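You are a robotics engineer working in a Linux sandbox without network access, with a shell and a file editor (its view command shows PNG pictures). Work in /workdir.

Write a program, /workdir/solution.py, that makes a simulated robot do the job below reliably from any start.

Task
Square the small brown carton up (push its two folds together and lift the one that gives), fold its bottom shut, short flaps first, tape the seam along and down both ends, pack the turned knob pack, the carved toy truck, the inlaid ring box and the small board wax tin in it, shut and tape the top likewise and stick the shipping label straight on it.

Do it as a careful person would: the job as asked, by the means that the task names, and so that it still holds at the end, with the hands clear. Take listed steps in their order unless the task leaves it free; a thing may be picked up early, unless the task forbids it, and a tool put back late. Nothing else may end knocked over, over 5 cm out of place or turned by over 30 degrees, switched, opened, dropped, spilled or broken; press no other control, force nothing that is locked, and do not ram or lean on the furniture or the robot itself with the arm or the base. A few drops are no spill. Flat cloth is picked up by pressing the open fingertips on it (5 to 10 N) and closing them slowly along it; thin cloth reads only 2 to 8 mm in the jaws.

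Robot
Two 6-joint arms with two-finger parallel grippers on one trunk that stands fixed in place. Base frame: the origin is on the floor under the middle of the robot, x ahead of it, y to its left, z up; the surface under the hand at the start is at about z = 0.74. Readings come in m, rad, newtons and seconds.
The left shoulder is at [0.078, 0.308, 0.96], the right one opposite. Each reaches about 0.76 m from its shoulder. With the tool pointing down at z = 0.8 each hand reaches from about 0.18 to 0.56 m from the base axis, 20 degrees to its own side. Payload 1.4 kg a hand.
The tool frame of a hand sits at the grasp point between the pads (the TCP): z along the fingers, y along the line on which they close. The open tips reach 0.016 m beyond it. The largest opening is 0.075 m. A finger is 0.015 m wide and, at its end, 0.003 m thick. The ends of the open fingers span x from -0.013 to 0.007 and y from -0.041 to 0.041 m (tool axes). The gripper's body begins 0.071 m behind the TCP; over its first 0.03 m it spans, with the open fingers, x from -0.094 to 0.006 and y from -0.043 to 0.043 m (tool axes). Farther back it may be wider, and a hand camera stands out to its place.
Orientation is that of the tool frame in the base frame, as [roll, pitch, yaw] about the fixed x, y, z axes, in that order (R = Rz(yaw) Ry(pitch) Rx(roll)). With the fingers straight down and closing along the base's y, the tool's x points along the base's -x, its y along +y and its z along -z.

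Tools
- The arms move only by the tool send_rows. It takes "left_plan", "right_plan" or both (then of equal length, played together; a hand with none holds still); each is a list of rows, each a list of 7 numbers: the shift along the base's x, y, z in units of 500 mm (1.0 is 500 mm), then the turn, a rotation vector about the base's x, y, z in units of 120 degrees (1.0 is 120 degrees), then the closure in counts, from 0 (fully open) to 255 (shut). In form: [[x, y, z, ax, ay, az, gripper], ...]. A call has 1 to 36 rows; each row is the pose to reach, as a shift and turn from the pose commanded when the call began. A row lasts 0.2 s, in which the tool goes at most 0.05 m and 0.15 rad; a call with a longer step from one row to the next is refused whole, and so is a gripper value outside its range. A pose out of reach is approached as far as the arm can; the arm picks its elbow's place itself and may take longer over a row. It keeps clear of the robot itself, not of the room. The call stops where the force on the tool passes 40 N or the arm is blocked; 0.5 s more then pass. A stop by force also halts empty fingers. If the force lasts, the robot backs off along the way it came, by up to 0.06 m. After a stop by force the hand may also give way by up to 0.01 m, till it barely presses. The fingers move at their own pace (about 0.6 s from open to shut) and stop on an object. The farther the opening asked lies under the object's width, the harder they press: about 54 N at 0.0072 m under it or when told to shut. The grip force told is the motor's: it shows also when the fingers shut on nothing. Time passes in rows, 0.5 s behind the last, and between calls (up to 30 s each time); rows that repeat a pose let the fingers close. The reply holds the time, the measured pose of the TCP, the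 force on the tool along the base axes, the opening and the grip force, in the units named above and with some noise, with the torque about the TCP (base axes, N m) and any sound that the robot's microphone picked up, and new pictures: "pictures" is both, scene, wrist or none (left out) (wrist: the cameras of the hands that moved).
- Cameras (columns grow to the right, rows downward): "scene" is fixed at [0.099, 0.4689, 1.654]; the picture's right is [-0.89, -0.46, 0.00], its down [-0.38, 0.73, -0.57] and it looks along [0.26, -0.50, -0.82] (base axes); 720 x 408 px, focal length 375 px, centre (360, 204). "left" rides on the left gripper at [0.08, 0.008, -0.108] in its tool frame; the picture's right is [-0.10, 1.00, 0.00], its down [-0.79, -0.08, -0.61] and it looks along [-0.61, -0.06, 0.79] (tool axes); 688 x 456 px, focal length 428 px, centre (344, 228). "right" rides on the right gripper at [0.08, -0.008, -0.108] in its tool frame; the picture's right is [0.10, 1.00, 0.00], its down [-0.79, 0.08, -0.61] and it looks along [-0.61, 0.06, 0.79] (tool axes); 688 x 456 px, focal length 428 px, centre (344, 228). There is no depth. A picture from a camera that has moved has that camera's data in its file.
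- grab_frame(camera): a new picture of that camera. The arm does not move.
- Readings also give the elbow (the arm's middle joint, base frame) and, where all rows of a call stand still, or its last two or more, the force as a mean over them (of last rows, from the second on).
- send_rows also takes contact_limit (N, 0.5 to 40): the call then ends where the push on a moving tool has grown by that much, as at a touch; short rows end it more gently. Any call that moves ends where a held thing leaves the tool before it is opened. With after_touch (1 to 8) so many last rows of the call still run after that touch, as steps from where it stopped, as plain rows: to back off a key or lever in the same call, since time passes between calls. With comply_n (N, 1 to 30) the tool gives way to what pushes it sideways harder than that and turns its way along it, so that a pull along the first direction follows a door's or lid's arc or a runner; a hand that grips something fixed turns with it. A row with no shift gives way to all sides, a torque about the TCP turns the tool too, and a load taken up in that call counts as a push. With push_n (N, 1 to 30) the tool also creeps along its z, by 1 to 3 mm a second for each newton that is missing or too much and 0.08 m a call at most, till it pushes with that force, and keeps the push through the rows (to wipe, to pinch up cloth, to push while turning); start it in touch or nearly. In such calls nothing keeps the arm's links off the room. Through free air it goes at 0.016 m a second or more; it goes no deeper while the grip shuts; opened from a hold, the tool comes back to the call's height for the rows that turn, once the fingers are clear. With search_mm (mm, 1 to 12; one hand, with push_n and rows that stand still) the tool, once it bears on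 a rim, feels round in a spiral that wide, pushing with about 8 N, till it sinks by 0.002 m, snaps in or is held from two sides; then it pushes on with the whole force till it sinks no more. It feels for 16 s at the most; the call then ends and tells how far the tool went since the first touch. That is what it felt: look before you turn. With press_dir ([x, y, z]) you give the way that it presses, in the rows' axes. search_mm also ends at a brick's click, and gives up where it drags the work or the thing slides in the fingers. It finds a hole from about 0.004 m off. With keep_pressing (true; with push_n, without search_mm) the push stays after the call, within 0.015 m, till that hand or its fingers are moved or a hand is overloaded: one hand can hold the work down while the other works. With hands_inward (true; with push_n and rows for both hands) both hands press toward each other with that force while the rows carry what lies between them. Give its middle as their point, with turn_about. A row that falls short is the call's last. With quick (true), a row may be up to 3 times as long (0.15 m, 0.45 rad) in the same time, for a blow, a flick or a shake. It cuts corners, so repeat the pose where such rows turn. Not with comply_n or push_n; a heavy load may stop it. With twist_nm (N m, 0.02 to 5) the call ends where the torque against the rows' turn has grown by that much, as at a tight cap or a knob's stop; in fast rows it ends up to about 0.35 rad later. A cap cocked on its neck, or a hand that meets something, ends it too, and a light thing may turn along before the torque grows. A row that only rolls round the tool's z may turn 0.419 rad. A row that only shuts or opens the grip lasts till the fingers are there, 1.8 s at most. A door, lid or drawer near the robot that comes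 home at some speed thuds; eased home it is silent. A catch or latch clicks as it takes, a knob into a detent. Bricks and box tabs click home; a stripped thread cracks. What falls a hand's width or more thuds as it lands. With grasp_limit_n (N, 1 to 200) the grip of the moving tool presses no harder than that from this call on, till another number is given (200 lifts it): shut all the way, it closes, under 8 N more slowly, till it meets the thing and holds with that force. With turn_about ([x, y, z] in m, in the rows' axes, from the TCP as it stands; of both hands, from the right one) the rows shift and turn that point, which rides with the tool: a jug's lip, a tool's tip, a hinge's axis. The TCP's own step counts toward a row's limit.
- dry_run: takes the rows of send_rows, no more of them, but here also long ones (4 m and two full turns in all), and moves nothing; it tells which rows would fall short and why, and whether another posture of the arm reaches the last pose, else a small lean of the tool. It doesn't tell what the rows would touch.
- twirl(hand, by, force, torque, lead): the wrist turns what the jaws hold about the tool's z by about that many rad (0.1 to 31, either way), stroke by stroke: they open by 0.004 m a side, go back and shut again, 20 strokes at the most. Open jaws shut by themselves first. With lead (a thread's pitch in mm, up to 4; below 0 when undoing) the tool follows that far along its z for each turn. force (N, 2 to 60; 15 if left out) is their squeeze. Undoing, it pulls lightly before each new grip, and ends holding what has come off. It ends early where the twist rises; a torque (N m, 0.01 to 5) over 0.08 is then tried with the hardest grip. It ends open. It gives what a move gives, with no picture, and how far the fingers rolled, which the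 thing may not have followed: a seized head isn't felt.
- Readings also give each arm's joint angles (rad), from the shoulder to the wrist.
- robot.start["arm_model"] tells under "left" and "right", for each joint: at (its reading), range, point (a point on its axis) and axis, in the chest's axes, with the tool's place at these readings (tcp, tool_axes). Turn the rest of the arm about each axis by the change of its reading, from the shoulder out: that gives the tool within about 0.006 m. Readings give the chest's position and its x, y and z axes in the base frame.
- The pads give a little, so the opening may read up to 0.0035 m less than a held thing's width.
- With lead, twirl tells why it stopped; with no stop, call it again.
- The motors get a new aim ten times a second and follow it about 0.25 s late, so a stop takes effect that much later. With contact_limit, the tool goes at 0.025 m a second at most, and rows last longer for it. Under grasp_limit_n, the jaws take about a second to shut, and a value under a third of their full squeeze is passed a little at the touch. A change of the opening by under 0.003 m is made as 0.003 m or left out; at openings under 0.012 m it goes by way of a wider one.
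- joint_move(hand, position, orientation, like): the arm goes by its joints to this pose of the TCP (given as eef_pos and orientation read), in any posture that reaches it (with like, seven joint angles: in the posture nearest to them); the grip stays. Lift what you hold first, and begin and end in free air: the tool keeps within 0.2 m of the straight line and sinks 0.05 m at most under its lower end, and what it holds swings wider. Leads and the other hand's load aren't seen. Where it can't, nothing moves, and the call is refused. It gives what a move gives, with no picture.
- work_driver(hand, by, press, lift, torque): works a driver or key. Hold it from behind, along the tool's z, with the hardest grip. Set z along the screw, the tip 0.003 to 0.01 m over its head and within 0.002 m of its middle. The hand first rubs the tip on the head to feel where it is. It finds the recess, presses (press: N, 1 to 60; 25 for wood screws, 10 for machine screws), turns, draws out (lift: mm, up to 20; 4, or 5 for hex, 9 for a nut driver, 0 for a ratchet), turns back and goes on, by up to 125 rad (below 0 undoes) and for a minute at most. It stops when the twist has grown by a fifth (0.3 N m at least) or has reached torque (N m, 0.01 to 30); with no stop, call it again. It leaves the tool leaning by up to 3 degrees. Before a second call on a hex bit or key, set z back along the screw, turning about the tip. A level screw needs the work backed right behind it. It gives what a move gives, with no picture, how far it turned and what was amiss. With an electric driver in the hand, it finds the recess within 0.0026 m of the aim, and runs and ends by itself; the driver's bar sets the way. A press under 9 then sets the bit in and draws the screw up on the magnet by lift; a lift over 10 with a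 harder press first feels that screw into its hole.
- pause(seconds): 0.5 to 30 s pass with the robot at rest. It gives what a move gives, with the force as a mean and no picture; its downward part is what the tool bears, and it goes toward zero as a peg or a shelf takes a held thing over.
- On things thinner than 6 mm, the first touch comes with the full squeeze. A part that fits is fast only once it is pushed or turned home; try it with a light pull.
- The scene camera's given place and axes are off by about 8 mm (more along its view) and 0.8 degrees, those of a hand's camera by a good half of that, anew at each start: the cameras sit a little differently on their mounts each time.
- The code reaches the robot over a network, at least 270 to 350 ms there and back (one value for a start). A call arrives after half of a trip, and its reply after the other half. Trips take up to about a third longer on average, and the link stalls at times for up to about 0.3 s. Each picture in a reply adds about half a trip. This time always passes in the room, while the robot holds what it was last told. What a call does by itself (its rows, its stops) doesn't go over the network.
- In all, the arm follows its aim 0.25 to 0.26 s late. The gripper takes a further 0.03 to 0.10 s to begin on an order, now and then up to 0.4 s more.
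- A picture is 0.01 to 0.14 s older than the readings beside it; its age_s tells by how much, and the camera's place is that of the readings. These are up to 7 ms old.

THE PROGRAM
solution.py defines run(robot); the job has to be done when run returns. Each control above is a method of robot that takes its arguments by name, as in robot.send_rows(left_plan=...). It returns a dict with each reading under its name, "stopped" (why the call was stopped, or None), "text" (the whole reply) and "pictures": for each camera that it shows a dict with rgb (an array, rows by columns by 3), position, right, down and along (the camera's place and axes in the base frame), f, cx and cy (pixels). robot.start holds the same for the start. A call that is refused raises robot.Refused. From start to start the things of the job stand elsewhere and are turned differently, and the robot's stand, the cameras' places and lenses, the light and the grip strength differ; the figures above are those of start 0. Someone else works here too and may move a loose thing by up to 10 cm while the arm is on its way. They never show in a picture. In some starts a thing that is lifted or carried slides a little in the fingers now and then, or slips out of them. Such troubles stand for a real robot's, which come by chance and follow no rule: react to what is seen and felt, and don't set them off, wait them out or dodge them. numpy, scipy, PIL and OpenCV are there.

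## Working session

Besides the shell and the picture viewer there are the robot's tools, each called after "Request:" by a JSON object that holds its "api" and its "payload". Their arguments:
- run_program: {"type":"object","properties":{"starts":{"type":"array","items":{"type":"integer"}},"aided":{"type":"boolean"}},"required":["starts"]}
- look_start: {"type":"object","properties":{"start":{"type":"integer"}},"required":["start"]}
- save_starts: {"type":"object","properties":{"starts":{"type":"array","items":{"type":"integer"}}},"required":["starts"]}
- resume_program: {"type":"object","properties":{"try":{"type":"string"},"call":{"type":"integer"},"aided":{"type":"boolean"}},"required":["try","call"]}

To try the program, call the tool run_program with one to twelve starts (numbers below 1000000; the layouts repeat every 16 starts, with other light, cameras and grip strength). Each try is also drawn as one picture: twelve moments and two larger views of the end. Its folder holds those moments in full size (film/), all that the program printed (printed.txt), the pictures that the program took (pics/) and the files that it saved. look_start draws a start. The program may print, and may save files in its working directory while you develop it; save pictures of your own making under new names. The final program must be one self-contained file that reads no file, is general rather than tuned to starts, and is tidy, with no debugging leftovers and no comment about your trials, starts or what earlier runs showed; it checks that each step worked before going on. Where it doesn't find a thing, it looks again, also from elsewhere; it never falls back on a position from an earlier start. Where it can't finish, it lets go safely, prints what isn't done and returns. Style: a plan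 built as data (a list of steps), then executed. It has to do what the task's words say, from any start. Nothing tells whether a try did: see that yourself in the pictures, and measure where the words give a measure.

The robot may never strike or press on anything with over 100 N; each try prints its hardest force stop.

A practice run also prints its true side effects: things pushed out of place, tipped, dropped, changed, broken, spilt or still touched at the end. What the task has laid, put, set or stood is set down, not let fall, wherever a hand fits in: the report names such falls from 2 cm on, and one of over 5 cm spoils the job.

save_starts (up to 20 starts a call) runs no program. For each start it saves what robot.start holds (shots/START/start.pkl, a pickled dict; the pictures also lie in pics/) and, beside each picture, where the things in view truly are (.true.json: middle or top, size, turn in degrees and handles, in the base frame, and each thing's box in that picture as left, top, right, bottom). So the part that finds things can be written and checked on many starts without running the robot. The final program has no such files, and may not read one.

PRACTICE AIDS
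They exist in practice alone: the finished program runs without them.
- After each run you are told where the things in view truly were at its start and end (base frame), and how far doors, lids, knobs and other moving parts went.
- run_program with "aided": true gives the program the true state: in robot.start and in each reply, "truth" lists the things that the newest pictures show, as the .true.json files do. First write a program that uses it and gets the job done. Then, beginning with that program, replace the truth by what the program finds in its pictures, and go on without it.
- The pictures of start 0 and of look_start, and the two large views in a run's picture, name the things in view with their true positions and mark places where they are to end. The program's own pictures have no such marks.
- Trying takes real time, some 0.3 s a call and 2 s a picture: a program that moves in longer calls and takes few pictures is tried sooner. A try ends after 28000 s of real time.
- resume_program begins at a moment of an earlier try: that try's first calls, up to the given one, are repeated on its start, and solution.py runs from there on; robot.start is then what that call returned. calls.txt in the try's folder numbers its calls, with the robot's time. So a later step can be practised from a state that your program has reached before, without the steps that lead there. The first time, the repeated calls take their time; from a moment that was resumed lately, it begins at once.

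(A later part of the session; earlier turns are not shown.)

Request:
{"api": "run_program", "payload": {"starts": [0,2,7,8,9,10,14,15], "aided": true}}

```text
start 0: the program ran to its end; ended at 242 s after 103 calls; force stops 0; side effects: gp gun on the floor; picture: runs/105_start0/film.png
truly, at the start (base frame, m): small brown carton middle [0.506, -0.221, 0.742], turned -89.0 degrees; turned knob pack middle [0.447, 0.208, 0.758], turned -175.0 degrees; small brown carton inside top [0.461, -0.222, 0.818], turned -89.0 degrees; carved toy truck middle [0.492, 0.017, 0.759], turned 97.0 degrees; inlaid ring box middle [0.363, -0.055, 0.759], turned -13.0 degrees; small board wax tin middle [0.323, 0.085, 0.755], turned -37.0 degrees; shipping label middle [0.594, 0.043, 0.815], turned -102.0 degrees; small brown carton left bottom flap middle [0.42, -0.188, 0.748], turned to 0.0 degrees (shut 90.0, open 0.0); small brown carton front bottom flap middle [0.417, -0.223, 0.742], turned to 0.0 degrees (shut 90.0, open 0.0); small brown carton left wall middle [0.505, -0.186, 0.748], turned to 2.0 degrees (shut 90.0, open 0.0); small brown carton back bottom flap middle [0.42, -0.373, 0.751], turned to 0.0 degrees (shut 90.0, open 0.0); small brown carton back wall middle [0.509, -0.371, 0.751], turned to 178.0 degrees (shut 90.0, open 0.0); small brown carton left top flap middle [0.59, -0.184, 0.748], turned to 0.0 degrees (shut 90.0, open 0.0); small brown carton front top flap middle [0.595, -0.219, 0.742], turned to 0.0 degrees (shut 90.0, open 0.0); small brown carton back top flap middle [0.598, -0.369, 0.751], turned to 0.0 degrees (shut 90.0, open 0.0); label feeder middle [0.619, 0.038, 0.777], turned -102.0 degrees
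truly, at the end (base frame, m): small brown carton middle [0.506, -0.221, 0.742], turned -89.0 degrees; turned knob pack middle [0.447, 0.208, 0.758], turned -175.0 degrees; small brown carton inside top [0.461, -0.222, 0.818], turned -89.0 degrees; carved toy truck middle [0.492, 0.017, 0.759], turned 97.0 degrees; inlaid ring box middle [0.363, -0.055, 0.759], turned -13.0 degrees; small board wax tin middle [0.323, 0.085, 0.755], turned -37.0 degrees; shipping label middle [0.594, 0.043, 0.815], turned -102.0 degrees; small brown carton back bottom flap middle [0.42, -0.373, 0.751], turned to 0.0 degrees (shut 90.0, open 0.0); small brown carton right bottom flap middle [0.425, -0.408, 0.744], turned to -0.0 degrees (shut 90.0, open 0.0); small brown carton back wall middle [0.509, -0.371, 0.751], turned to 178.0 degrees (shut 90.0, open 0.0); small brown carton front bottom flap middle [0.417, -0.223, 0.742], turned to 0.0 degrees (shut 90.0, open 0.0); small brown carton left bottom flap middle [0.42, -0.188, 0.748], turned to 0.0 degrees (shut 90.0, open 0.0); small brown carton back top flap middle [0.598, -0.369, 0.751], turned to 0.0 degrees (shut 90.0, open 0.0); small brown carton left wall middle [0.505, -0.186, 0.748], turned to 2.0 degrees (shut 90.0, open 0.0)
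truly, parts that move: small brown carton left bottom flap turns from 90 (shut) to 0 (open) degrees: 0 at the start, 0 to 0 on the way, 0 at the end; small brown carton front bottom flap turns from 90 (shut) to 0 (open) degrees: 0 at the start, 0 to 0 on the way, 0 at the end; small brown carton left wall turns from 90 (shut) to 0 (open) degrees: 2 at the start, 2 to 2 on the way, 2 at the end; small brown carton back bottom flap turns from 90 (shut) to 0 (open) degrees: 0 at the start, 0 to 0 on the way, 0 at the end; small brown carton back wall turns from 90 (shut) to 0 (open) degrees: 178 at the start, 178 to 178 on the way, 178 at the end; small brown carton left top flap turns from 90 (shut) to 0 (open) degrees: 0 at the start, 0 to 0 on the way, 0 at the end; small brown carton front top flap turns from 90 (shut) to 0 (open) degrees: 0 at the start, 0 to 0 on the way, 0 at the end; small brown carton back top flap turns from 90 (shut) to 0 (open) degrees: 0 at the start, 0 to 0 on the way, 0 at the end
FAILED 1 drop #103: the gun is not to be seen

start 2: the program ran to its end; ended at 248 s after 107 calls; force stops 0; side effects: none; picture: runs/105_start2/film.png
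truly, at the start (base frame, m): small brown carton middle [0.523, -0.255, 0.742], turned -116.0 degrees; turned knob pack middle [0.403, 0.207, 0.758], turned 122.0 degrees; small brown carton inside top [0.483, -0.236, 0.818], turned -116.0 degrees; carved toy truck middle [0.49, 0.038, 0.759], turned -88.0 degrees; inlaid ring box middle [0.458, -0.061, 0.759], turned 90.0 degrees; small board wax tin middle [0.343, -0.04, 0.755], turned 71.0 degrees; shipping label middle [0.638, 0.081, 0.815], turned -111.0 degrees; small brown carton front bottom flap middle [0.443, -0.217, 0.742], turned to 0.0 degrees (shut 90.0, open 0.0); small brown carton left bottom flap middle [0.462, -0.187, 0.748], turned to 0.0 degrees (shut 90.0, open 0.0); small brown carton back bottom flap middle [0.378, -0.352, 0.751], turned to 0.0 degrees (shut 90.0, open 0.0); small brown carton left wall middle [0.538, -0.224, 0.748], turned to 2.0 degrees (shut 90.0, open 0.0); small brown carton back wall middle [0.458, -0.39, 0.751], turned to 178.0 degrees (shut 90.0, open 0.0); small brown carton left top flap middle [0.615, -0.26, 0.748], turned to 0.0 degrees (shut 90.0, open 0.0); small brown carton front top flap middle [0.603, -0.294, 0.742], turned to 0.0 degrees (shut 90.0, open 0.0); small brown carton back top flap middle [0.538, -0.429, 0.751], turned to 0.0 degrees (shut 90.0, open 0.0)
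truly, at the end (base frame, m): small brown carton middle [0.563, -0.265, 0.742], turned -147.0 degrees; turned knob pack middle [0.403, 0.207, 0.758], turned 122.0 degrees; small brown carton inside top [0.539, -0.228, 0.818], turned -147.0 degrees; carved toy truck middle [0.49, 0.038, 0.759], turned -88.0 degrees; inlaid ring box middle [0.458, -0.061, 0.759], turned 90.0 degrees; small board wax tin middle [0.343, -0.04, 0.755], turned 71.0 degrees; shipping label middle [0.638, 0.081, 0.815], turned -111.0 degrees; red tape gun middle [0.388, -0.651, 0.769], turned 110.0 degrees; small brown carton right top flap middle [0.453, -0.437, 0.744], turned to -0.1 degrees (shut 90.0, open 0.0); small brown carton back top flap middle [0.485, -0.421, 0.751], turned to 0.5 degrees (shut 90.0, open 0.0); small brown carton back wall middle [0.437, -0.346, 0.751], turned to 178.0 degrees (shut 90.0, open 0.0); small brown carton back bottom flap middle [0.388, -0.271, 0.751], turned to 0.0 degrees (shut 90.0, open 0.0); small brown carton front top flap middle [0.611, -0.34, 0.742], turned to 0.0 degrees (shut 90.0, open 0.0); small brown carton left top flap middle [0.638, -0.318, 0.748], turned to 0.0 degrees (shut 90.0, open 0.0); small brown carton left wall middle [0.592, -0.246, 0.748], turned to 2.0 degrees (shut 90.0, open 0.0)
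truly, parts that move: small brown carton front bottom flap turns from 90 (shut) to 0 (open) degrees: 0 at the start, 0 to 0 on the way, 0 at the end; small brown carton left bottom flap turns from 90 (shut) to 0 (open) degrees: 0 at the start, 0 to 0 on the way, 0 at the end; small brown carton back bottom flap turns from 90 (shut) to 0 (open) degrees: 0 at the start, 0 to 0 on the way, 0 at the end; small brown carton left wall turns from 90 (shut) to 0 (open) degrees: 2 at the start, 2 to 2 on the way, 2 at the end; small brown carton back wall turns from 90 (shut) to 0 (open) degrees: 178 at the start, 178 to 178 on the way, 178 at the end; small brown carton left top flap turns from 90 (shut) to 0 (open) degrees: 0 at the start, 0 to 0 on the way, 0 at the end; small brown carton front top flap turns from 90 (shut) to 0 (open) degrees: 0 at the start, 0 to 0 on the way, 0 at the end; small brown carton back top flap turns from 90 (shut) to 0 (open) degrees: 0 at the start, 0 to 0.5 on the way, 0.5 at the end
FAILED 2 back #107: there is no way to move the gun

start 7: the program ran to its end; ended at 166 s after 75 calls; force stops 0; side effects: none; picture: runs/105_start7/film.png
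truly, at the start (base frame, m): small brown carton middle [0.423, -0.136, 0.742], turned -75.0 degrees; turned knob pack middle [0.542, 0.285, 0.758], turned -17.0 degrees; small brown carton inside top [0.38, -0.148, 0.818], turned -75.0 degrees; carved toy truck middle [0.421, 0.213, 0.759], turned -109.0 degrees; inlaid ring box middle [0.456, 0.074, 0.759], turned -75.0 degrees; small board wax tin middle [0.356, 0.052, 0.755], turned -132.0 degrees; shipping label middle [0.64, 0.112, 0.815], turned -67.0 degrees; small brown carton left bottom flap middle [0.332, -0.125, 0.748], turned to 0.0 degrees (shut 90.0, open 0.0); small brown carton front bottom flap middle [0.338, -0.16, 0.742], turned to 0.0 degrees (shut 90.0, open 0.0); small brown carton left wall middle [0.414, -0.102, 0.748], turned to 2.0 degrees (shut 90.0, open 0.0); small brown carton back bottom flap middle [0.378, -0.304, 0.751], turned to 0.0 degrees (shut 90.0, open 0.0); small brown carton left top flap middle [0.496, -0.079, 0.748], turned to 0.0 degrees (shut 90.0, open 0.0); small brown carton front top flap middle [0.509, -0.112, 0.742], turned to 0.0 degrees (shut 90.0, open 0.0); small brown carton back wall middle [0.463, -0.28, 0.751], turned to 178.0 degrees (shut 90.0, open 0.0); small brown carton back top flap middle [0.549, -0.257, 0.751], turned to 0.0 degrees (shut 90.0, open 0.0)
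truly, at the end (base frame, m): turned knob pack middle [0.542, 0.285, 0.758], turned -17.0 degrees; small brown carton inside top [0.38, -0.148, 0.818], turned -75.0 degrees; carved toy truck middle [0.421, 0.213, 0.759], turned -109.0 degrees; inlaid ring box middle [0.456, 0.074, 0.759], turned -75.0 degrees; small board wax tin middle [0.356, 0.052, 0.755], turned -132.0 degrees; shipping label middle [0.64, 0.112, 0.815], turned -67.0 degrees; red tape gun middle [0.387, -0.559, 0.769], turned 60.0 degrees; small brown carton back bottom flap middle [0.378, -0.304, 0.751], turned to 0.0 degrees (shut 90.0, open 0.0); small brown carton back wall middle [0.463, -0.28, 0.751], turned to 178.0 degrees (shut 90.0, open 0.0); small brown carton back top flap middle [0.549, -0.257, 0.751], turned to 0.0 degrees (shut 90.0, open 0.0); small brown carton front bottom flap middle [0.338, -0.16, 0.742], turned to 0.0 degrees (shut 90.0, open 0.0)
truly, parts that move: small brown carton left bottom flap turns from 90 (shut) to 0 (open) degrees: 0 at the start, 0 to 0 on the way, 0 at the end; small brown carton front bottom flap turns from 90 (shut) to 0 (open) degrees: 0 at the start, 0 to 0 on the way, 0 at the end; small brown carton left wall turns from 90 (shut) to 0 (open) degrees: 2 at the start, 2 to 2 on the way, 2 at the end; small brown carton back bottom flap turns from 90 (shut) to 0 (open) degrees: 0 at the start, 0 to 0 on the way, 0 at the end; small brown carton left top flap turns from 90 (shut) to 0 (open) degrees: 0 at the start, 0 to 0 on the way, 0 at the end; small brown carton front top flap turns from 90 (shut) to 0 (open) degrees: 0 at the start, 0 to 0 on the way, 0 at the end; small brown carton back wall turns from 90 (shut) to 0 (open) degrees: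 178 at the start, 178 to 178 on the way, 178 at the end; small brown carton back top flap turns from 90 (shut) to 0 (open) degrees: 0 at the start, 0 to 0 on the way, 0 at the end
FAILED 1 drop #75: the right hand was stopped on its way

start 8: the program ran to its end; ended at 579 s after 245 calls; force stops 0; side effects: gp gun on the floor; picture: runs/105_start8/film.png
truly, at the start (base frame, m): turned knob pack middle [0.491, 0.068, 0.758], turned -153.0 degrees; small brown carton inside top [0.437, -0.109, 0.818], turned -98.0 degrees; carved toy truck middle [0.386, 0.133, 0.759], turned -110.0 degrees; inlaid ring box middle [0.56, 0.164, 0.759], turned 139.0 degrees; small board wax tin middle [0.309, -0.029, 0.755], turned -174.0 degrees; shipping label middle [0.639, 0.031, 0.815], turned -102.0 degrees; small brown carton back bottom flap middle [0.373, -0.251, 0.751], turned to 0.0 degrees (shut 90.0, open 0.0); small brown carton front bottom flap middle [0.394, -0.103, 0.742], turned to 0.0 degrees (shut 90.0, open 0.0); small brown carton left bottom flap middle [0.402, -0.069, 0.748], turned to 0.0 degrees (shut 90.0, open 0.0); small brown carton back wall middle [0.461, -0.264, 0.751], turned to 178.0 degrees (shut 90.0, open 0.0); small brown carton left wall middle [0.486, -0.08, 0.748], turned to 2.0 degrees (shut 90.0, open 0.0); small brown carton back top flap middle [0.549, -0.276, 0.751], turned to 0.0 degrees (shut 90.0, open 0.0); small brown carton front top flap middle [0.569, -0.128, 0.742], turned to 0.0 degrees (shut 90.0, open 0.0); small brown carton left top flap middle [0.57, -0.092, 0.748], turned to 0.0 degrees (shut 90.0, open 0.0); label feeder middle [0.665, 0.026, 0.777], turned -102.0 degrees
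truly, at the end (base frame, m): small brown carton middle [0.483, -0.109, 0.742], turned -101.0 degrees; turned knob pack middle [0.491, 0.068, 0.758], turned -153.0 degrees; small brown carton inside top [0.439, -0.101, 0.818], turned -101.0 degrees; carved toy truck middle [0.386, 0.133, 0.759], turned -110.0 degrees; inlaid ring box middle [0.56, 0.164, 0.759], turned 139.0 degrees; small board wax tin middle [0.309, -0.029, 0.755], turned -174.0 degrees; shipping label middle [0.639, 0.031, 0.815], turned -102.0 degrees; small brown carton right bottom flap middle [0.364, -0.275, 0.744], turned to -0.0 degrees (shut 90.0, open 0.0); small brown carton back bottom flap middle [0.367, -0.24, 0.751], turned to 0.0 degrees (shut 90.0, open 0.0); small brown carton right wall middle [0.448, -0.291, 0.744], turned to 2.0 degrees (shut 90.0, open 0.0); small brown carton back wall middle [0.454, -0.257, 0.751], turned to 178.0 degrees (shut 90.0, open 0.0); small brown carton right top flap middle [0.531, -0.307, 0.744], turned to -0.0 degrees (shut 90.0, open 0.0); small brown carton back top flap middle [0.541, -0.274, 0.751], turned to 0.0 degrees (shut 90.0, open 0.0); small brown carton front bottom flap middle [0.396, -0.092, 0.742], turned to 0.0 degrees (shut 90.0, open 0.0)
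truly, parts that move: small brown carton back bottom flap turns from 90 (shut) to 0 (open) degrees: 0 at the start, 0 to 0 on the way, 0 at the end; small brown carton front bottom flap turns from 90 (shut) to 0 (open) degrees: 0 at the start, 0 to 0 on the way, 0 at the end; small brown carton left bottom flap turns from 90 (shut) to 0 (open) degrees: 0 at the start, 0 to 0 on the way, 0 at the end; small brown carton back wall turns from 90 (shut) to 0 (open) degrees: 178 at the start, 178 to 178 on the way, 178 at the end; small brown carton left wall turns from 90 (shut) to 0 (open) degrees: 2 at the start, 2 to 2 on the way, 2 at the end; small brown carton back top flap turns from 90 (shut) to 0 (open) degrees: 0 at the start, 0 to 0 on the way, 0 at the end; small brown carton front top flap turns from 90 (shut) to 0 (open) degrees: 0 at the start, 0 to 0 on the way, 0 at the end; small brown carton left top flap turns from 90 (shut) to 0 (open) degrees: 0 at the start, 0 to 0 on the way, 0 at the end
FAILED 3 drop #245: the gun is not to be seen

start 9: the program ran to its end; ended at 1616 s after 677 calls; force stops 1, the hardest at 40 N; side effects: none; picture: runs/105_start9/film.png
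truly, at the start (base frame, m): small brown carton middle [0.464, -0.133, 0.742], turned -95.0 degrees; turned knob pack middle [0.32, 0.332, 0.758], turned -18.0 degrees; small brown carton inside top [0.419, -0.129, 0.818], turned -95.0 degrees; carved toy truck middle [0.323, 0.158, 0.759], turned -51.0 degrees; inlaid ring box middle [0.426, 0.146, 0.759], turned -104.0 degrees; small board wax tin middle [0.573, 0.263, 0.755], turned -50.0 degrees; shipping label middle [0.575, 0.106, 0.815], turned -115.0 degrees; small brown carton left bottom flap middle [0.382, -0.091, 0.748], turned to 0.0 degrees (shut 90.0, open 0.0); small brown carton front bottom flap middle [0.375, -0.125, 0.742], turned to 0.0 degrees (shut 90.0, open 0.0); small brown carton left wall middle [0.467, -0.098, 0.748], turned to 2.0 degrees (shut 90.0, open 0.0); small brown carton back bottom flap middle [0.362, -0.274, 0.751], turned to 0.0 degrees (shut 90.0, open 0.0); small brown carton left top flap middle [0.552, -0.106, 0.748], turned to 0.0 degrees (shut 90.0, open 0.0); small brown carton back wall middle [0.45, -0.283, 0.751], turned to 178.0 degrees (shut 90.0, open 0.0); small brown carton front top flap middle [0.552, -0.141, 0.742], turned to 0.0 degrees (shut 90.0, open 0.0); label feeder middle [0.599, 0.095, 0.777], turned -115.0 degrees; small brown carton back top flap middle [0.538, -0.291, 0.751], turned to 0.0 degrees (shut 90.0, open 0.0)
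truly, at the end (base frame, m): turned knob pack middle [0.32, 0.332, 0.758], turned -18.0 degrees; small brown carton inside top [0.419, -0.129, 0.818], turned -95.0 degrees; carved toy truck middle [0.323, 0.158, 0.759], turned -51.0 degrees; inlaid ring box middle [0.426, 0.146, 0.759], turned -104.0 degrees; small board wax tin middle [0.573, 0.263, 0.755], turned -50.0 degrees; shipping label middle [0.575, 0.106, 0.815], turned -115.0 degrees; red tape gun middle [0.684, -0.708, 0.769], turned 108.0 degrees; small brown carton back top flap middle [0.538, -0.291, 0.751], turned to 0.0 degrees (shut 90.0, open 0.0); small brown carton back wall middle [0.45, -0.283, 0.751], turned to 178.0 degrees (shut 90.0, open 0.0); small brown carton back bottom flap middle [0.362, -0.274, 0.751], turned to 0.0 degrees (shut 90.0, open 0.0); small brown carton front top flap middle [0.552, -0.141, 0.742], turned to 0.0 degrees (shut 90.0, open 0.0)
truly, parts that move: small brown carton left bottom flap turns from 90 (shut) to 0 (open) degrees: 0 at the start, 0 to 0 on the way, 0 at the end; small brown carton front bottom flap turns from 90 (shut) to 0 (open) degrees: 0 at the start, 0 to 0 on the way, 0 at the end; small brown carton left wall turns from 90 (shut) to 0 (open) degrees: 2 at the start, 2 to 2 on the way, 2 at the end; small brown carton back bottom flap turns from 90 (shut) to 0 (open) degrees: 0 at the start, 0 to 0 on the way, 0 at the end; small brown carton left top flap turns from 90 (shut) to 0 (open) degrees: 0 at the start, 0 to 0 on the way, 0 at the end; small brown carton back wall turns from 90 (shut) to 0 (open) degrees: 178 at the start, 178 to 178 on the way, 178 at the end; small brown carton front top flap turns from 90 (shut) to 0 (open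) degrees: 0 at the start, 0 to 0 on the way, 0 at the end; small brown carton back top flap turns from 90 (shut) to 0 (open) degrees: 0 at the start, 0 to 0 on the way, 0 at the end
FAILED 2 back #677: the gun cannot be picked up

start 10: the program ran to its end; ended at 818 s after 331 calls; force stops 0; side effects: none; picture: runs/105_start10/film.png
truly, at the start (base frame, m): small brown carton middle [0.448, -0.163, 0.742], turned 2.0 degrees; turned knob pack middle [0.471, 0.086, 0.758], turned -10.0 degrees; small brown carton inside top [0.45, -0.208, 0.818], turned 2.0 degrees; carved toy truck middle [0.35, 0.192, 0.759], turned -113.0 degrees; inlaid ring box middle [0.432, 0.17, 0.759], turned 179.0 degrees; small board wax tin middle [0.433, 0.332, 0.755], turned -27.0 degrees; shipping label middle [0.592, 0.081, 0.815], turned -125.0 degrees; small brown carton left wall middle [0.413, -0.165, 0.748], turned to 2.0 degrees (shut 90.0, open 0.0); small brown carton left top flap middle [0.409, -0.08, 0.748], turned to 0.0 degrees (shut 90.0, open 0.0); small brown carton left bottom flap middle [0.416, -0.249, 0.748], turned to 0.0 degrees (shut 90.0, open 0.0); small brown carton front top flap middle [0.444, -0.074, 0.742], turned to 0.0 degrees (shut 90.0, open 0.0); small brown carton front bottom flap middle [0.451, -0.252, 0.742], turned to 0.0 degrees (shut 90.0, open 0.0); label feeder middle [0.613, 0.066, 0.777], turned -125.0 degrees; red tape gun middle [0.459, -0.375, 0.769], turned 2.0 degrees; small brown carton back wall middle [0.597, -0.157, 0.751], turned to 178.0 degrees (shut 90.0, open 0.0); small brown carton back top flap middle [0.594, -0.068, 0.751], turned to 0.0 degrees (shut 90.0, open 0.0)
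truly, at the end (base frame, m): small brown carton middle [0.448, -0.163, 0.742], turned 2.0 degrees; turned knob pack middle [0.471, 0.086, 0.758], turned -10.0 degrees; small brown carton inside top [0.45, -0.208, 0.818], turned 2.0 degrees; carved toy truck middle [0.35, 0.192, 0.759], turned -113.0 degrees; inlaid ring box middle [0.432, 0.17, 0.759], turned 179.0 degrees; small board wax tin middle [0.433, 0.332, 0.755], turned -27.0 degrees; shipping label middle [0.592, 0.081, 0.815], turned -125.0 degrees; red tape gun middle [0.455, -0.489, 0.769], turned 105.0 degrees; small brown carton left bottom flap middle [0.416, -0.249, 0.748], turned to 0.0 degrees (shut 90.0, open 0.0); small brown carton front bottom flap middle [0.451, -0.252, 0.742], turned to 0.0 degrees (shut 90.0, open 0.0); small brown carton back bottom flap middle [0.601, -0.245, 0.751], turned to 0.0 degrees (shut 90.0, open 0.0); small brown carton left wall middle [0.413, -0.165, 0.748], turned to 2.0 degrees (shut 90.0, open 0.0)
truly, parts that move: small brown carton left wall turns from 90 (shut) to 0 (open) degrees: 2 at the start, 2 to 2 on the way, 2 at the end; small brown carton left top flap turns from 90 (shut) to 0 (open) degrees: 0 at the start, 0 to 0 on the way, 0 at the end; small brown carton left bottom flap turns from 90 (shut) to 0 (open) degrees: 0 at the start, 0 to 0 on the way, 0 at the end; small brown carton front top flap turns from 90 (shut) to 0 (open) degrees: 0 at the start, 0 to 0 on the way, 0 at the end; small brown carton front bottom flap turns from 90 (shut) to 0 (open) degrees: 0 at the start, 0 to 0 on the way, 0 at the end; small brown carton back wall turns from 90 (shut) to 0 (open) degrees: 178 at the start, 178 to 178 on the way, 178 at the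 end; small brown carton back top flap turns from 90 (shut) to 0 (open) degrees: 0 at the start, 0 to 0 on the way, 0 at the end; small brown carton back bottom flap turns from 90 (shut) to 0 (open) degrees: 0 at the start, 0 to 0 on the way, 0 at the end
FAILED 4 back #331: there is no way to move the gun

start 14: the program ran to its end; ended at 525 s after 237 calls; force stops 0; side effects: none; picture: runs/105_start14/film.png
truly, at the start (base frame, m): small brown carton middle [0.316, -0.078, 0.742], turned -58.0 degrees; turned knob pack middle [0.352, 0.358, 0.758], turned 138.0 degrees; small brown carton inside top [0.278, -0.102, 0.818], turned -58.0 degrees; carved toy truck middle [0.207, 0.358, 0.759], turned -7.0 degrees; inlaid ring box middle [0.36, 0.177, 0.759], turned 94.0 degrees; small board wax tin middle [0.265, 0.121, 0.755], turned 78.0 degrees; shipping label middle [0.497, 0.173, 0.815], turned -102.0 degrees; small brown carton left wall middle [0.298, -0.048, 0.748], turned to 2.0 degrees (shut 90.0, open 0.0); small brown carton left bottom flap middle [0.226, -0.093, 0.748], turned to 0.0 degrees (shut 90.0, open 0.0); small brown carton left top flap middle [0.37, -0.004, 0.748], turned to 0.0 degrees (shut 90.0, open 0.0); small brown carton front bottom flap middle [0.241, -0.125, 0.742], turned to 0.0 degrees (shut 90.0, open 0.0); small brown carton front top flap middle [0.392, -0.031, 0.742], turned to 0.0 degrees (shut 90.0, open 0.0); small brown carton back wall middle [0.395, -0.206, 0.751], turned to 178.0 degrees (shut 90.0, open 0.0); small brown carton back bottom flap middle [0.32, -0.252, 0.751], turned to 0.0 degrees (shut 90.0, open 0.0); small brown carton back top flap middle [0.471, -0.159, 0.751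], turned to 0.0 degrees (shut 90.0, open 0.0); label feeder middle [0.523, 0.168, 0.777], turned -102.0 degrees
truly, at the end (base frame, m): small brown carton middle [0.318, -0.073, 0.742], turned -58.0 degrees; turned knob pack middle [0.352, 0.358, 0.758], turned 138.0 degrees; small brown carton inside top [0.28, -0.097, 0.818], turned -58.0 degrees; carved toy truck middle [0.207, 0.358, 0.759], turned -7.0 degrees; inlaid ring box middle [0.36, 0.177, 0.759], turned 94.0 degrees; small board wax tin middle [0.265, 0.121, 0.755], turned 78.0 degrees; shipping label middle [0.497, 0.173, 0.815], turned -102.0 degrees; red tape gun middle [0.386, -0.434, 0.769], turned -18.0 degrees; small brown carton back bottom flap middle [0.322, -0.248, 0.751], turned to 0.4 degrees (shut 90.0, open 0.0); small brown carton back wall middle [0.397, -0.201, 0.751], turned to 178.0 degrees (shut 90.0, open 0.0); small brown carton back top flap middle [0.473, -0.154, 0.751], turned to 0.1 degrees (shut 90.0, open 0.0); small brown carton front bottom flap middle [0.243, -0.12, 0.742], turned to 0.2 degrees (shut 90.0, open 0.0); small brown carton left bottom flap middle [0.227, -0.088, 0.748], turned to 0.1 degrees (shut 90.0, open 0.0); small brown carton left wall middle [0.299, -0.044, 0.748], turned to 2.0 degrees (shut 90.0, open 0.0); small brown carton front top flap middle [0.393, -0.027, 0.742], turned to -0.0 degrees (shut 90.0, open 0.0); carton leaflet middle [0.716, -0.176, 0.873], turned -92.0 degrees
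truly, parts that move: small brown carton left wall turns from 90 (shut) to 0 (open) degrees: 2 at the start, 2 to 2 on the way, 2 at the end; small brown carton left bottom flap turns from 90 (shut) to 0 (open) degrees: 0 at the start, 0 to 0.1 on the way, 0.1 at the end; small brown carton left top flap turns from 90 (shut) to 0 (open) degrees: 0 at the start, 0 to 0.1 on the way, 0.1 at the end; small brown carton front bottom flap turns from 90 (shut) to 0 (open) degrees: 0 at the start, 0 to 0.2 on the way, 0.2 at the end; small brown carton front top flap turns from 90 (shut) to 0 (open) degrees: 0 at the start, 0 to 0 on the way, -0 at the end; small brown carton back wall turns from 90 (shut) to 0 (open) degrees: 178 at the start, 178 to 178 on the way, 178 at the end; small brown carton back bottom flap turns from 90 (shut) to 0 (open) degrees: 0 at the start, 0 to 0.4 on the way, 0.4 at the end; small brown carton back top flap turns from 90 (shut) to 0 (open) degrees: 0 at the start, 0 to 0.1 on the way, 0.1 at the end
done

start 15: the program ran to its end; ended at 555 s after 241 calls; force stops 0; side effects: none; picture: runs/105_start15/film.png
truly, at the start (base frame, m): small brown carton middle [0.437, -0.09, 0.742], turned -100.0 degrees; turned knob pack middle [0.485, 0.249, 0.758], turned -161.0 degrees; small brown carton inside top [0.393, -0.082, 0.818], turned -100.0 degrees; carved toy truck middle [0.359, 0.179, 0.759], turned 120.0 degrees; inlaid ring box middle [0.45, 0.106, 0.759], turned -100.0 degrees; small board wax tin middle [0.312, 0.304, 0.755], turned 66.0 degrees; shipping label middle [0.597, 0.139, 0.815], turned -103.0 degrees; small brown carton front bottom flap middle [0.35, -0.075, 0.742], turned to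 0.0 degrees (shut 90.0, open 0.0); small brown carton left bottom flap middle [0.359, -0.041, 0.748], turned to 0.0 degrees (shut 90.0, open 0.0); small brown carton back bottom flap middle [0.324, -0.222, 0.751], turned to 0.0 degrees (shut 90.0, open 0.0); small brown carton left wall middle [0.443, -0.055, 0.748], turned to 2.0 degrees (shut 90.0, open 0.0); small brown carton back wall middle [0.412, -0.237, 0.751], turned to 178.0 degrees (shut 90.0, open 0.0); small brown carton front top flap middle [0.525, -0.105, 0.742], turned to 0.0 degrees (shut 90.0, open 0.0); small brown carton left top flap middle [0.527, -0.07, 0.748], turned to 0.0 degrees (shut 90.0, open 0.0); small brown carton back top flap middle [0.499, -0.253, 0.751], turned to 0.0 degrees (shut 90.0, open 0.0); label feeder middle [0.622, 0.133, 0.777], turned -103.0 degrees
truly, at the end (base frame, m): turned knob pack middle [0.485, 0.249, 0.758], turned -161.0 degrees; small brown carton inside top [0.393, -0.082, 0.818], turned -100.0 degrees; carved toy truck middle [0.359, 0.179, 0.759], turned 120.0 degrees; inlaid ring box middle [0.45, 0.106, 0.759], turned -100.0 degrees; small board wax tin middle [0.312, 0.304, 0.755], turned 66.0 degrees; shipping label middle [0.597, 0.139, 0.815], turned -103.0 degrees; small brown carton right wall middle [0.406, -0.272, 0.744], turned to 2.0 degrees (shut 90.0, open 0.0); small brown carton back bottom flap middle [0.324, -0.222, 0.751], turned to 0.0 degrees (shut 90.0, open 0.0); small brown carton back wall middle [0.412, -0.237, 0.751], turned to 178.0 degrees (shut 90.0, open 0.0); red tape gun middle [0.427, -0.505, 0.769], turned -150.0 degrees; small brown carton right top flap middle [0.489, -0.287, 0.744], turned to -0.0 degrees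 (shut 90.0, open 0.0); small brown carton back top flap middle [0.499, -0.253, 0.751], turned to 0.0 degrees (shut 90.0, open 0.0); small brown carton front bottom flap middle [0.35, -0.075, 0.742], turned to 0.0 degrees (shut 90.0, open 0.0); small brown carton left bottom flap middle [0.359, -0.041, 0.748], turned to 0.0 degrees (shut 90.0, open 0.0); small brown carton left wall middle [0.443, -0.055, 0.748], turned to 2.0 degrees (shut 90.0, open 0.0); small brown carton front top flap middle [0.525, -0.105, 0.742], turned to 0.0 degrees (shut 90.0, open 0.0)
truly, parts that move: small brown carton front bottom flap turns from 90 (shut) to 0 (open) degrees: 0 at the start, 0 to 0 on the way, 0 at the end; small brown carton left bottom flap turns from 90 (shut) to 0 (open) degrees: 0 at the start, 0 to 0 on the way, 0 at the end; small brown carton back bottom flap turns from 90 (shut) to 0 (open) degrees: 0 at the start, 0 to 0 on the way, 0 at the end; small brown carton left wall turns from 90 (shut) to 0 (open) degrees: 2 at the start, 2 to 2 on the way, 2 at the end; small brown carton back wall turns from 90 (shut) to 0 (open) degrees: 178 at the start, 178 to 178 on the way, 178 at the end; small brown carton front top flap turns from 90 (shut) to 0 (open) degrees: 0 at the start, 0 to 0 on the way, 0 at the end; small brown carton left top flap turns from 90 (shut) to 0 (open) degrees: 0 at the start, 0 to 0 on the way, 0 at the end; small brown carton back top flap turns from 90 (shut) to 0 (open) degrees: 0 at the start, 0 to 0 on the way, 0 at the end
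FAILED 4 back #241: there is no way to move the gun
```

```bash
cd /workdir; for s in 0 2 7 8 10 14 15; do echo "== $s"; grep -vE "^#|see #|label|look the table" runs/105_start$s/log.txt | cut -c1-150 | tail -22; done; echo == 9;  grep -vE "^#|see #|label|look the table" runs/105_start9/log.txt | cut -c1-150 | head -24
```

```text
== 0
  gun #44 0.6 r40[495 -599 30][381 -600 35]
  gun #52 0.7 r40[497 -600 30][381 -600 35]
  dropped at [369 -538 868] # 86
  after # 103 [338 -504 0] ('[350 -544 1023]', -73.0, 91)
  TROUBLE #103 drop_test: the gun is not to be seen
FAILED 1 drop #103: the gun is not to be seen
== 2
  gun #40 1.3 r30[599 -585 -13][373 -620 35]
  dropped at [449 -563 871] # 66
  after # 78 [565 -681 84] ('[542 -688 769]', 83.0, 0)
1 drop #78 cpu4 real142 m278 lW=2 c[523 -255 742]-116/0
  gun #83 40.0 
  Nudging 45 53 30 44 | 0.3
  gun #101 40.0 
  TROUBLE #107 return_gun: there is no way to move the gun
FAILED 2 back #107: there is no way to move the gun
== 7
  gun #45 0.2 r10[570 -431 19][381 -556 50]
  #73 NOTE stopped in row 6 (right hand): the held thing left the tool; the commanded pose is now the []
  #74 realigned left
  #75 realigned right
  TROUBLE #75 drop_test: the right hand was stopped on its way
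FAILED 1 drop #75: the right hand was stopped on its way
== 8
  gun #44 0.2 r20[522 -543 25][373 -560 35]
  dropped at [451 -468 812] # 67
  after # 75 [641 -605 79] ('[654 -605 769]', 79.0, 0)
1 drop #75 cpu4 real143 m295 lW=2 c[482 -115 742]-98/0
  gun #80 40.0 
  Nudging 36 58 26 89 | 1.6
  gun #96 40.0 
  Nudging 48 48 30 44 | 0.3
  gun #114 40.0 
  Nudging 48 45 30 42 | 0.3
  gun #132 40.0 
  Nudging 21 21 26 28 | 0.4
  gun #149 2.9 r10[396 -512 152][493 -540 37]
  gun #157 2.9 r10[395 -511 152][493 -540 37]
  gun #178 0.1 r20[490 -535 37][522 -543 25]
2 back #197 cpu9 real338 m295 lW=2 c[483 -109 742]-101/0
  gun #197 0.2 r10[516 -546 25][373 -560 50]
  dropped at [359 -480 831] # 229
  after # 245 [307 -404 0] ('[343 -448 985]', -67.0, 91)
  TROUBLE #245 drop_test: the gun is not to be seen
FAILED 3 drop #245: the gun is not to be seen
== 10
  turn over #138 [329 -540 122] cost 0.0 0.4
  fallen #173 [352 -549 146] -90
  Nudging -1 30 32 33 | 0.1
  fallen #199 [477 -492 186] -90
  Nudging 11 23 30 10 | 0.2
  gun #210 40.0 
  gun #210 0.1 r20[481 -389 -194][425 -504 -275]
  gun #210 40.0 
  gun #210 0.1 r20[481 -389 -194][425 -504 -275]
  fallen #232 [479 -385 164] 0
  gun #238 0.1 r20[481 -389 166][425 -504 85]
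  gun #253 6.1 r0[425 -504 85][445 -378 3]
2 back #272 cpu34 real509 m285 lW=2 c[448 -163 742]2/0
  gun #272 0.0 r0[445 -381 5][385 -564 50]
  dropped at [408 -584 811] # 296
  after # 304 [513 -611 76] ('[521 -602 769]', 74.0, 0)
3 drop #304 cpu2 real562 m285 lW=2 c[448 -163 742]2/0
  gun #309 40.0 
  Nudging -33 25 28 -36 | 0.4
  gun #325 40.0 
  TROUBLE #331 return_gun: there is no way to move the gun
FAILED 4 back #331: there is no way to move the gun
== 14
  gun #58 0.5 r0[352 -432 -18][389 -568 50]
  dropped at [390 -562 794] # 89
  after # 97 [427 -432 120] ('[432 -426 771]', 121.0, 3)
1 drop #97 cpu3 real184 m322 lW=2 c[318 -74 746]-58/2
  gun #102 40.0 
  gun #102 0.0 r10[428 -431 121][429 -508 51]
  gun #102 40.0 
  gun #102 0.0 r10[428 -431 121][429 -508 51]
  gun #115 0.0 r10[428 -432 120][429 -508 51]
  gun #128 0.3 r0[429 -508 51][349 -428 -30]
2 back #149 cpu4 real260 m322 lW=2 c[318 -73 742]-58/0
  gun #149 0.0 r0[359 -436 -30][389 -568 50]
  dropped at [433 -501 800] # 181
  after # 189 [528 -504 111] ('[535 -500 769]', 112.0, 0)
3 drop #189 cpu4 real332 m322 lW=2 c[318 -73 742]-58/0
  gun #194 40.0 
  gun #194 3.6 r30[528 -505 111][429 -508 71]
  gun #194 40.0 
  gun #194 3.6 r30[528 -505 111][429 -508 71]
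  gun #202 3.7 r30[529 -504 110][429 -508 71]
  gun #216 0.6 r0[429 -508 71][369 -428 -18]
4 back #237 cpu6 real403 m322 lW=2 c[318 -73 742]-58/0
== 15
  gun #50 0.0 r0[492 -482 -24][385 -564 50]
  dropped at [401 -507 855] # 81
  fallen #104 [452 -560 84] 0
  after # 112 [451 -555 82] ('[471 -545 769]', 84.0, 0)
1 drop #112 cpu6 real194 m300 lW=2 c[437 -90 742]-100/0
  gun #125 21.0 r20[454 -556 86][465 -484 -36]
  gun #125 0.7 r20[454 -556 86][425 -524 56]
  gun #125 21.0 r20[454 -556 86][465 -484 -36]
  gun #125 0.7 r20[454 -556 86][425 -524 56]
  gun #139 0.0 r0[425 -524 56][492 -482 -24]
2 back #157 cpu4 real257 m300 lW=2 c[437 -90 742]-100/0
  gun #157 0.0 r0[491 -484 -23][385 -564 50]
  dropped at [464 -492 869] # 190
  after # 198 [675 -533 160] ('[692 -518 769]', 161.0, 0)
3 drop #198 cpu1 real318 m300 lW=2 c[437 -90 742]-100/0
  gun #203 40.0 
  Nudging 50 56 30 48 | 0.3
  gun #220 40.0 
  Nudging 4 30 30 6 | 0.1
  gun #235 40.0 
  TROUBLE #241 return_gun: there is no way to move the gun
FAILED 4 back #241: there is no way to move the gun
== 9
  gun #50 0.0 r0[478 -503 2][389 -564 50]
  dropped at [440 -523 852] # 82
  fallen #102 [536 -764 146] -90
  Nudging 14 41 37 61 | 0.0
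  fallen #127 [574 -741 126] -90
  Nudging 14 46 48 3 | 0.1
  fallen #148 [672 -692 112] 0
  fallen #161 [671 -692 112] 0
  fallen #177 [674 -698 112] 0
  fallen #197 [674 -699 114] 0
  after # 214 [672 -691 109] ('[657 -695 769]', 110.0, 0)
1 drop #214 cpu24 real385 m300 lW=2 c[464 -133 742]-95/0
  gun #221 40.0 
  fallen #235 [673 -700 114] 0
  Nudging 35 61 21 86 | 1.8
  gun #257 40.0 
  Nudging 34 62 20 86 | 2.0
  gun #275 40.0 
  gun #285 40.0 
  fallen #306 [691 -701 114] 0
  fallen #322 [695 -701 112] 0
  Nudging 37 68 18 28 | 2.7
  fallen #356 [691 -700 114] 0
  fallen #370 [692 -698 112] 0
```

```bash
cd /workdir; grep -A9 "Nudging" runs/105_start8/log.txt | cut -c1-150 | head -44; grep -A8 "Nudging" runs/105_start9/log.txt | cut -c1-150 | head -60; cat src/devtail.py | head -70
```

```text
  Nudging 36 58 26 89 | 1.6
#89 r[361 -68 4] F[0 -0 1] 
#90 r[383 3 118] F[0 -0 1] 
  gun #96 40.0 
  Nudging 48 48 30 44 | 0.3
#104 r[383 165 105] F[-0 -1 0] 
#105 r[384 166 108] F[-0 1 -0] 
#107 r[391 -81 9] F[0 -0 1] 
#108 r[407 -19 116] F[-0 -1 1] 
  gun #114 40.0 
  Nudging 48 45 30 42 | 0.3
#122 r[381 166 113] F[-0 -0 -0] 
#123 r[378 159 105] F[-0 0 -0] 
#125 r[393 -84 10] F[0 -0 2] lW=2 c[481 -115 742]-98/0
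#126 r[409 -23 118] F[-0 -0 1] 
  gun #132 40.0 
  Nudging 21 21 26 28 | 0.4
#140 r[354 127 116] F[-0 -0 -0] 
#142 r[400 -74 55] F[0 -6 -9] lW=2 c[483 -109 742]-101/0
#143 r[396 -76 121] F[-0 0 -0] 
  gun #149 2.9 r10[396 -512 152][493 -540 37]
  gun #157 2.9 r10[395 -511 152][493 -540 37]
#160 r[411 48 71] F[-0 -0 0] g55 
#161 r[413 55 54] F[-0 0 -0] g55 
#162 r[414 55 53] F[-0 -0 0] g55 
#163 r[415 59 28] F[-0 -0 -0] g55 
  Nudging 14 41 37 61 | 0.0
#104 r[633 53 143] F[-0 -0 -0] 
#105 r[631 51 138] F[0 0 -1] 
#106 r[568 105 80] F[-1 0 0] 
#107 r[562 100 143] F[-0 0 0] 
  fallen #127 [574 -741 126] -90
  Nudging 14 46 48 3 | 0.1
#129 r[536 172 88] F[1 1 -1] 
#130 r[532 161 141] F[-0 -1 1] 
  fallen #148 [672 -692 112] 0
  fallen #161 [671 -692 112] 0
  fallen #177 [674 -698 112] 0
  fallen #197 [674 -699 114] 0
  after # 214 [672 -691 109] ('[657 -695 769]', 110.0, 0)
1 drop #214 cpu24 real385 m300 lW=2 c[464 -133 742]-95/0
--
  Nudging 35 61 21 86 | 1.8
#247 r[401 216 104] F[-0 0 0] 
#250 r[281 -131 19] F[0 -0 1] 
#251 r[311 -61 118] F[-0 0 1] 
  gun #257 40.0 
  Nudging 34 62 20 86 | 2.0
#265 r[404 221 105] F[-0 -0 -0] 
#268 r[281 -132 21] F[0 0 -0] 
#269 r[311 -61 119] F[-0 0 1] 
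  gun #275 40.0 
  gun #285 40.0 
  fallen #306 [691 -701 114] 0
  fallen #322 [695 -701 112] 0
  Nudging 37 68 18 28 | 2.7
#330 r[408 233 102] F[-0 0 -0] 
#333 r[283 -131 26] F[0 0 0] 
#334 r[311 -61 119] F[-0 0 0] 
  fallen #356 [691 -700 114] 0
  fallen #370 [692 -698 112] 0
  fallen #380 [696 -701 114] 0
  fallen #396 [691 -699 114] 0
  fallen #412 [692 -700 114] 0
--
  Nudging 31 63 19 85 | 2.3
#491 r[281 -135 20] F[0 -0 1] 
#492 r[310 -61 120] F[-0 0 1] 
  gun #502 40.0 
  Nudging 30 64 18 83 | 2.5
#510 r[406 237 103] F[-0 1 -0] 
#511 r[402 236 101] F[0 0 -0] 
  #512 NOTE stopped in row 15 (right hand): the force on the tool passed its limit at 40 N (the readin []
  #513 realigned left
  #514 realigned right
#514 r[383 254 48] F[0 -0 0] 
#515 r[388 239 97] F[-0 -1 0] 
  fallen #533 [695 -702 112] 0
--
  Nudging 28 64 17 84 | 2.7
#632 r[410 241 103] F[-0 0 -0] 
#635 r[282 -146 23] F[-0 0 0] 
#636 r[311 -75 120] F[-0 1 -0] 
  fallen #657 [696 -701 112] 0
  fallen #671 [701 -704 110] 0
  TROUBLE #677 return_gun: the gun cannot be picked up

# ======== dev
import os, pickle, resource, sys, time
def fmt(v, k=0): return '[' + ' '.join(f'{x:.{k}f}' for x in v) + ']'
def _slim(v):
    w = copy.copy(v)
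    for k in ('light', 'strength', 'hue', 'brown', 'hidden'): vars(w).pop(k, None)
    return w
FOLDS = True
class Dev(Job):
    n = 0; T = {}; trace = False; shots = []; gaps = []
    def call(s, name, **a):
        r = Job.call(s, name, **a); s.n += 1
        if r.get('truth'): s.T = {**s.T, **{t['name'].replace('small brown ', ''): t for t in r['truth']}}
        if r.get('stopped') or 'out of reach' in r.get('text', ''): print(f'  #{s.n} NOTE', str(r['stopped'])[:90], [l[:120] for l in r['text'].split('\n') if 'reach' in l])
        s.sounds = [l for l in r.get('text', '').split('\n') if l.startswith('heard')]
        if s.sounds and not s.trace: print(f'  #{s.n}', *s.sounds)
        s.gaps = s.gaps + [f'{a.gap:.1f}' for a in s.arms.values() if a.opening == 0 and a.gap < 1 and a.hand == 'left']
        if name == 'joint_move': print(f'  #{s.n} realigned', a['hand'])
        return r
    def move(s, ways, **k):
        ok = Job.move(s, ways, **k)
        if s.trace and not any(w.joints for ws in ways.values() for w in (ws if isinstance(ws, list) else [ws])): s.say({h: (w[-1] if isinstance(w, list) else w).pt for h, w in ways.items()})
        return ok
    def log(s, c, share, views):
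        s.views = views; o = f'  see #{s.n} {fmt(c.spot * V(1000, 1000, 1))} {share:.2f} n{len(views)}'
        if c.skew > 20: o += f' sk{c.skew:.0f} {fmt(c.upper)}'
        if 'carton' in s.T:
            t = s.T['carton']; m = panels(c.middle, c.skew, c.upper, c.lower)
            k = min((0, 2), key=lambda k: norm(m[3 * k][0] - t['centre'])); o += f" err{fmt((m[3 * k][0] - t['centre']) @ c.frame.R * 1000)}{wrap(c.spot[2] - t['yaw'], 180):.0f}"
        print(o)
    def log_layout(s, plans): a = s.layout; print('  layout', *[fmt(x * [1000, 1000, 1]) for x in (a.flat, a.standing, a.tipping, a.laid)], fmt([p.left_over for p in plans], 1))
    def log_hold(s, h): print(' ', type(h).__name__, ' '.join(f'{getattr(h, n):.{0 if abs(c[1]) > 1 else 2}f}' for n, c in h.CHOICES.items()), f'| {h.left_over:.1f}')
    def log_choice(s, name, b):
        t = f'  {name[:4]} #{s.n} {b[0]:.1f} ' + (f'{b[1][0]}{deg(math.acos(-b[2].R[2, 2])):.0f}' + fmt(s.spots[name] * V(1000, 1000, 1)) + fmt(b[3] * V(1000, 1000, 1)) if len(b) > 1 else '')
        if t != getattr(s, 'said', ''): print(t)
        s.said = t
    def log_fold(s, a, f, k):
        if FOLDS: print(' ', fmt(a), fmt(f, 1), fmt(k), *[f"{t['now']:.0f}" for n, t in sorted(s.T.items()) if 'now' in t and 'flap' in n and 8 < t['now'] and abs(t['now'] - 90) > .35], end=';')
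    def log_away(s, a, m): print(f'a{a}/{m * 1000:.0f}' if a or m < 0.009 else '', end='')
    def log_text(s, t): 'by_right' in t or 'direct' in t or print(' ', t)
    def shot(s, im):
        s.shots = s.shots + [cv2.resize(np.ascontiguousarray(im), (344, 228), interpolation=cv2.INTER_AREA)]
        rows = [np.hstack((s.shots + [s.shots[0] * 0] * 3)[k:k + 4]) for k in range(0, len(s.shots), 4)]; cv2.imwrite('peek.png', np.vstack(rows)[..., ::-1])
    def log_tape(s, c, views):
        print('  tape', fmt(c, 2), s.state()); at = s.carton.frame; e = 113.5
        u, y = np.meshgrid(np.arange(-200, 201, 1.), np.arange(-75, 76, 1.)); X = at.origin + np.stack([np.clip(u, -e, e), y, s.carton.rim + BOARD - np.maximum(abs(u) - e, 0)], -1) @ at.R.T / 1000
        N = np.stack([np.sign(u) * (abs(u) > e), 0 * u, 1. * (abs(u) <= e)], -1) @ at.R.T; out = np.zeros((*u.shape, 3))
        for m in (u < -e, abs(u) <= e, u > e):
            def worth(v): d = v.p - X[m]; return np.nan_to_num(laid_on(v, v.light * 0 + 1, X) [m] * (d * N[m]).sum(-1) / norm(d, axis=-1)).mean()
            v = max(views, key=worth); uv = v.px(X).astype('float32'); im = cv2.remap(v.rgb, uv[..., 0], uv[..., 1], cv2.INTER_LINEAR)[m].astype(float)
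            out[m] = im * 150 / np.percentile(im.max(1), 60).clip(10)
        for k in range(0, 81, 20): out[:8, [int(200 + e + k), int(200 - e - k)]] = 255
        s.shot(out.clip(0, 255).astype('uint8'))
    def log_hang(s, x, share, views, boxes):
        t = s.T.get('shipping label'); print('  hang', fmt(x, 1), f'{share:.2f}', t and wrap(t['yaw'] + 90 - s.T['carton']['yaw'], 180))
        for v in views:
            im = v.rgb.copy(); cv2.polylines(im, [cv2.convexHull(v.px(corners(boxes)[0]).astype('int32'))], True, (255, 0, 255)); s.shot(im)
    def say(s, pts):
        o = f'#{s.n}'; at = s.carton.frame
        for h, pt in pts.items():
            a = s.arms[h]; o += f" {h[0]}{fmt(at.local(a.pose(pt)[0]))} F{fmt(a.exerts(pt) @ at.R)}" + (f' g{a.gap:.0f}' if 0.5 < a.gap < 73 else '')
        now = s.state(); print(o, now if now != getattr(s, 'was', '') else '', *s.sounds); s.was = now
    def state(s):
        T = s.T
        o = ' '.join(f"{''.join(w[0] for w in n.split()[1:-1])}{'W' if 'wall' in n else ''}={t['now']:.0f}" for n, t in sorted(T.items()) if 'now' in t and abs(t['now']) >= 1.5 and n not in ('carton back wall', 'carton right wall') and (s.carton.lower.min() < 45 or 'bottom' not in n))
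        if 'carton' in T: o += f" c{fmt(V(*T['carton']['centre']) * 1000)}{T['carton']['yaw']:.0f}/{T['carton']['tilt']}"
        return o
def _enc(o):
    if isinstance(o, (Arm, Eyes, Carton, Frame, Way, View, Hold)): return ('@', type(o).__name__, {k: _enc(v) for k, v in vars(_slim(o) if isinstance(o, View) else o).items() if k != 'bot'})
```

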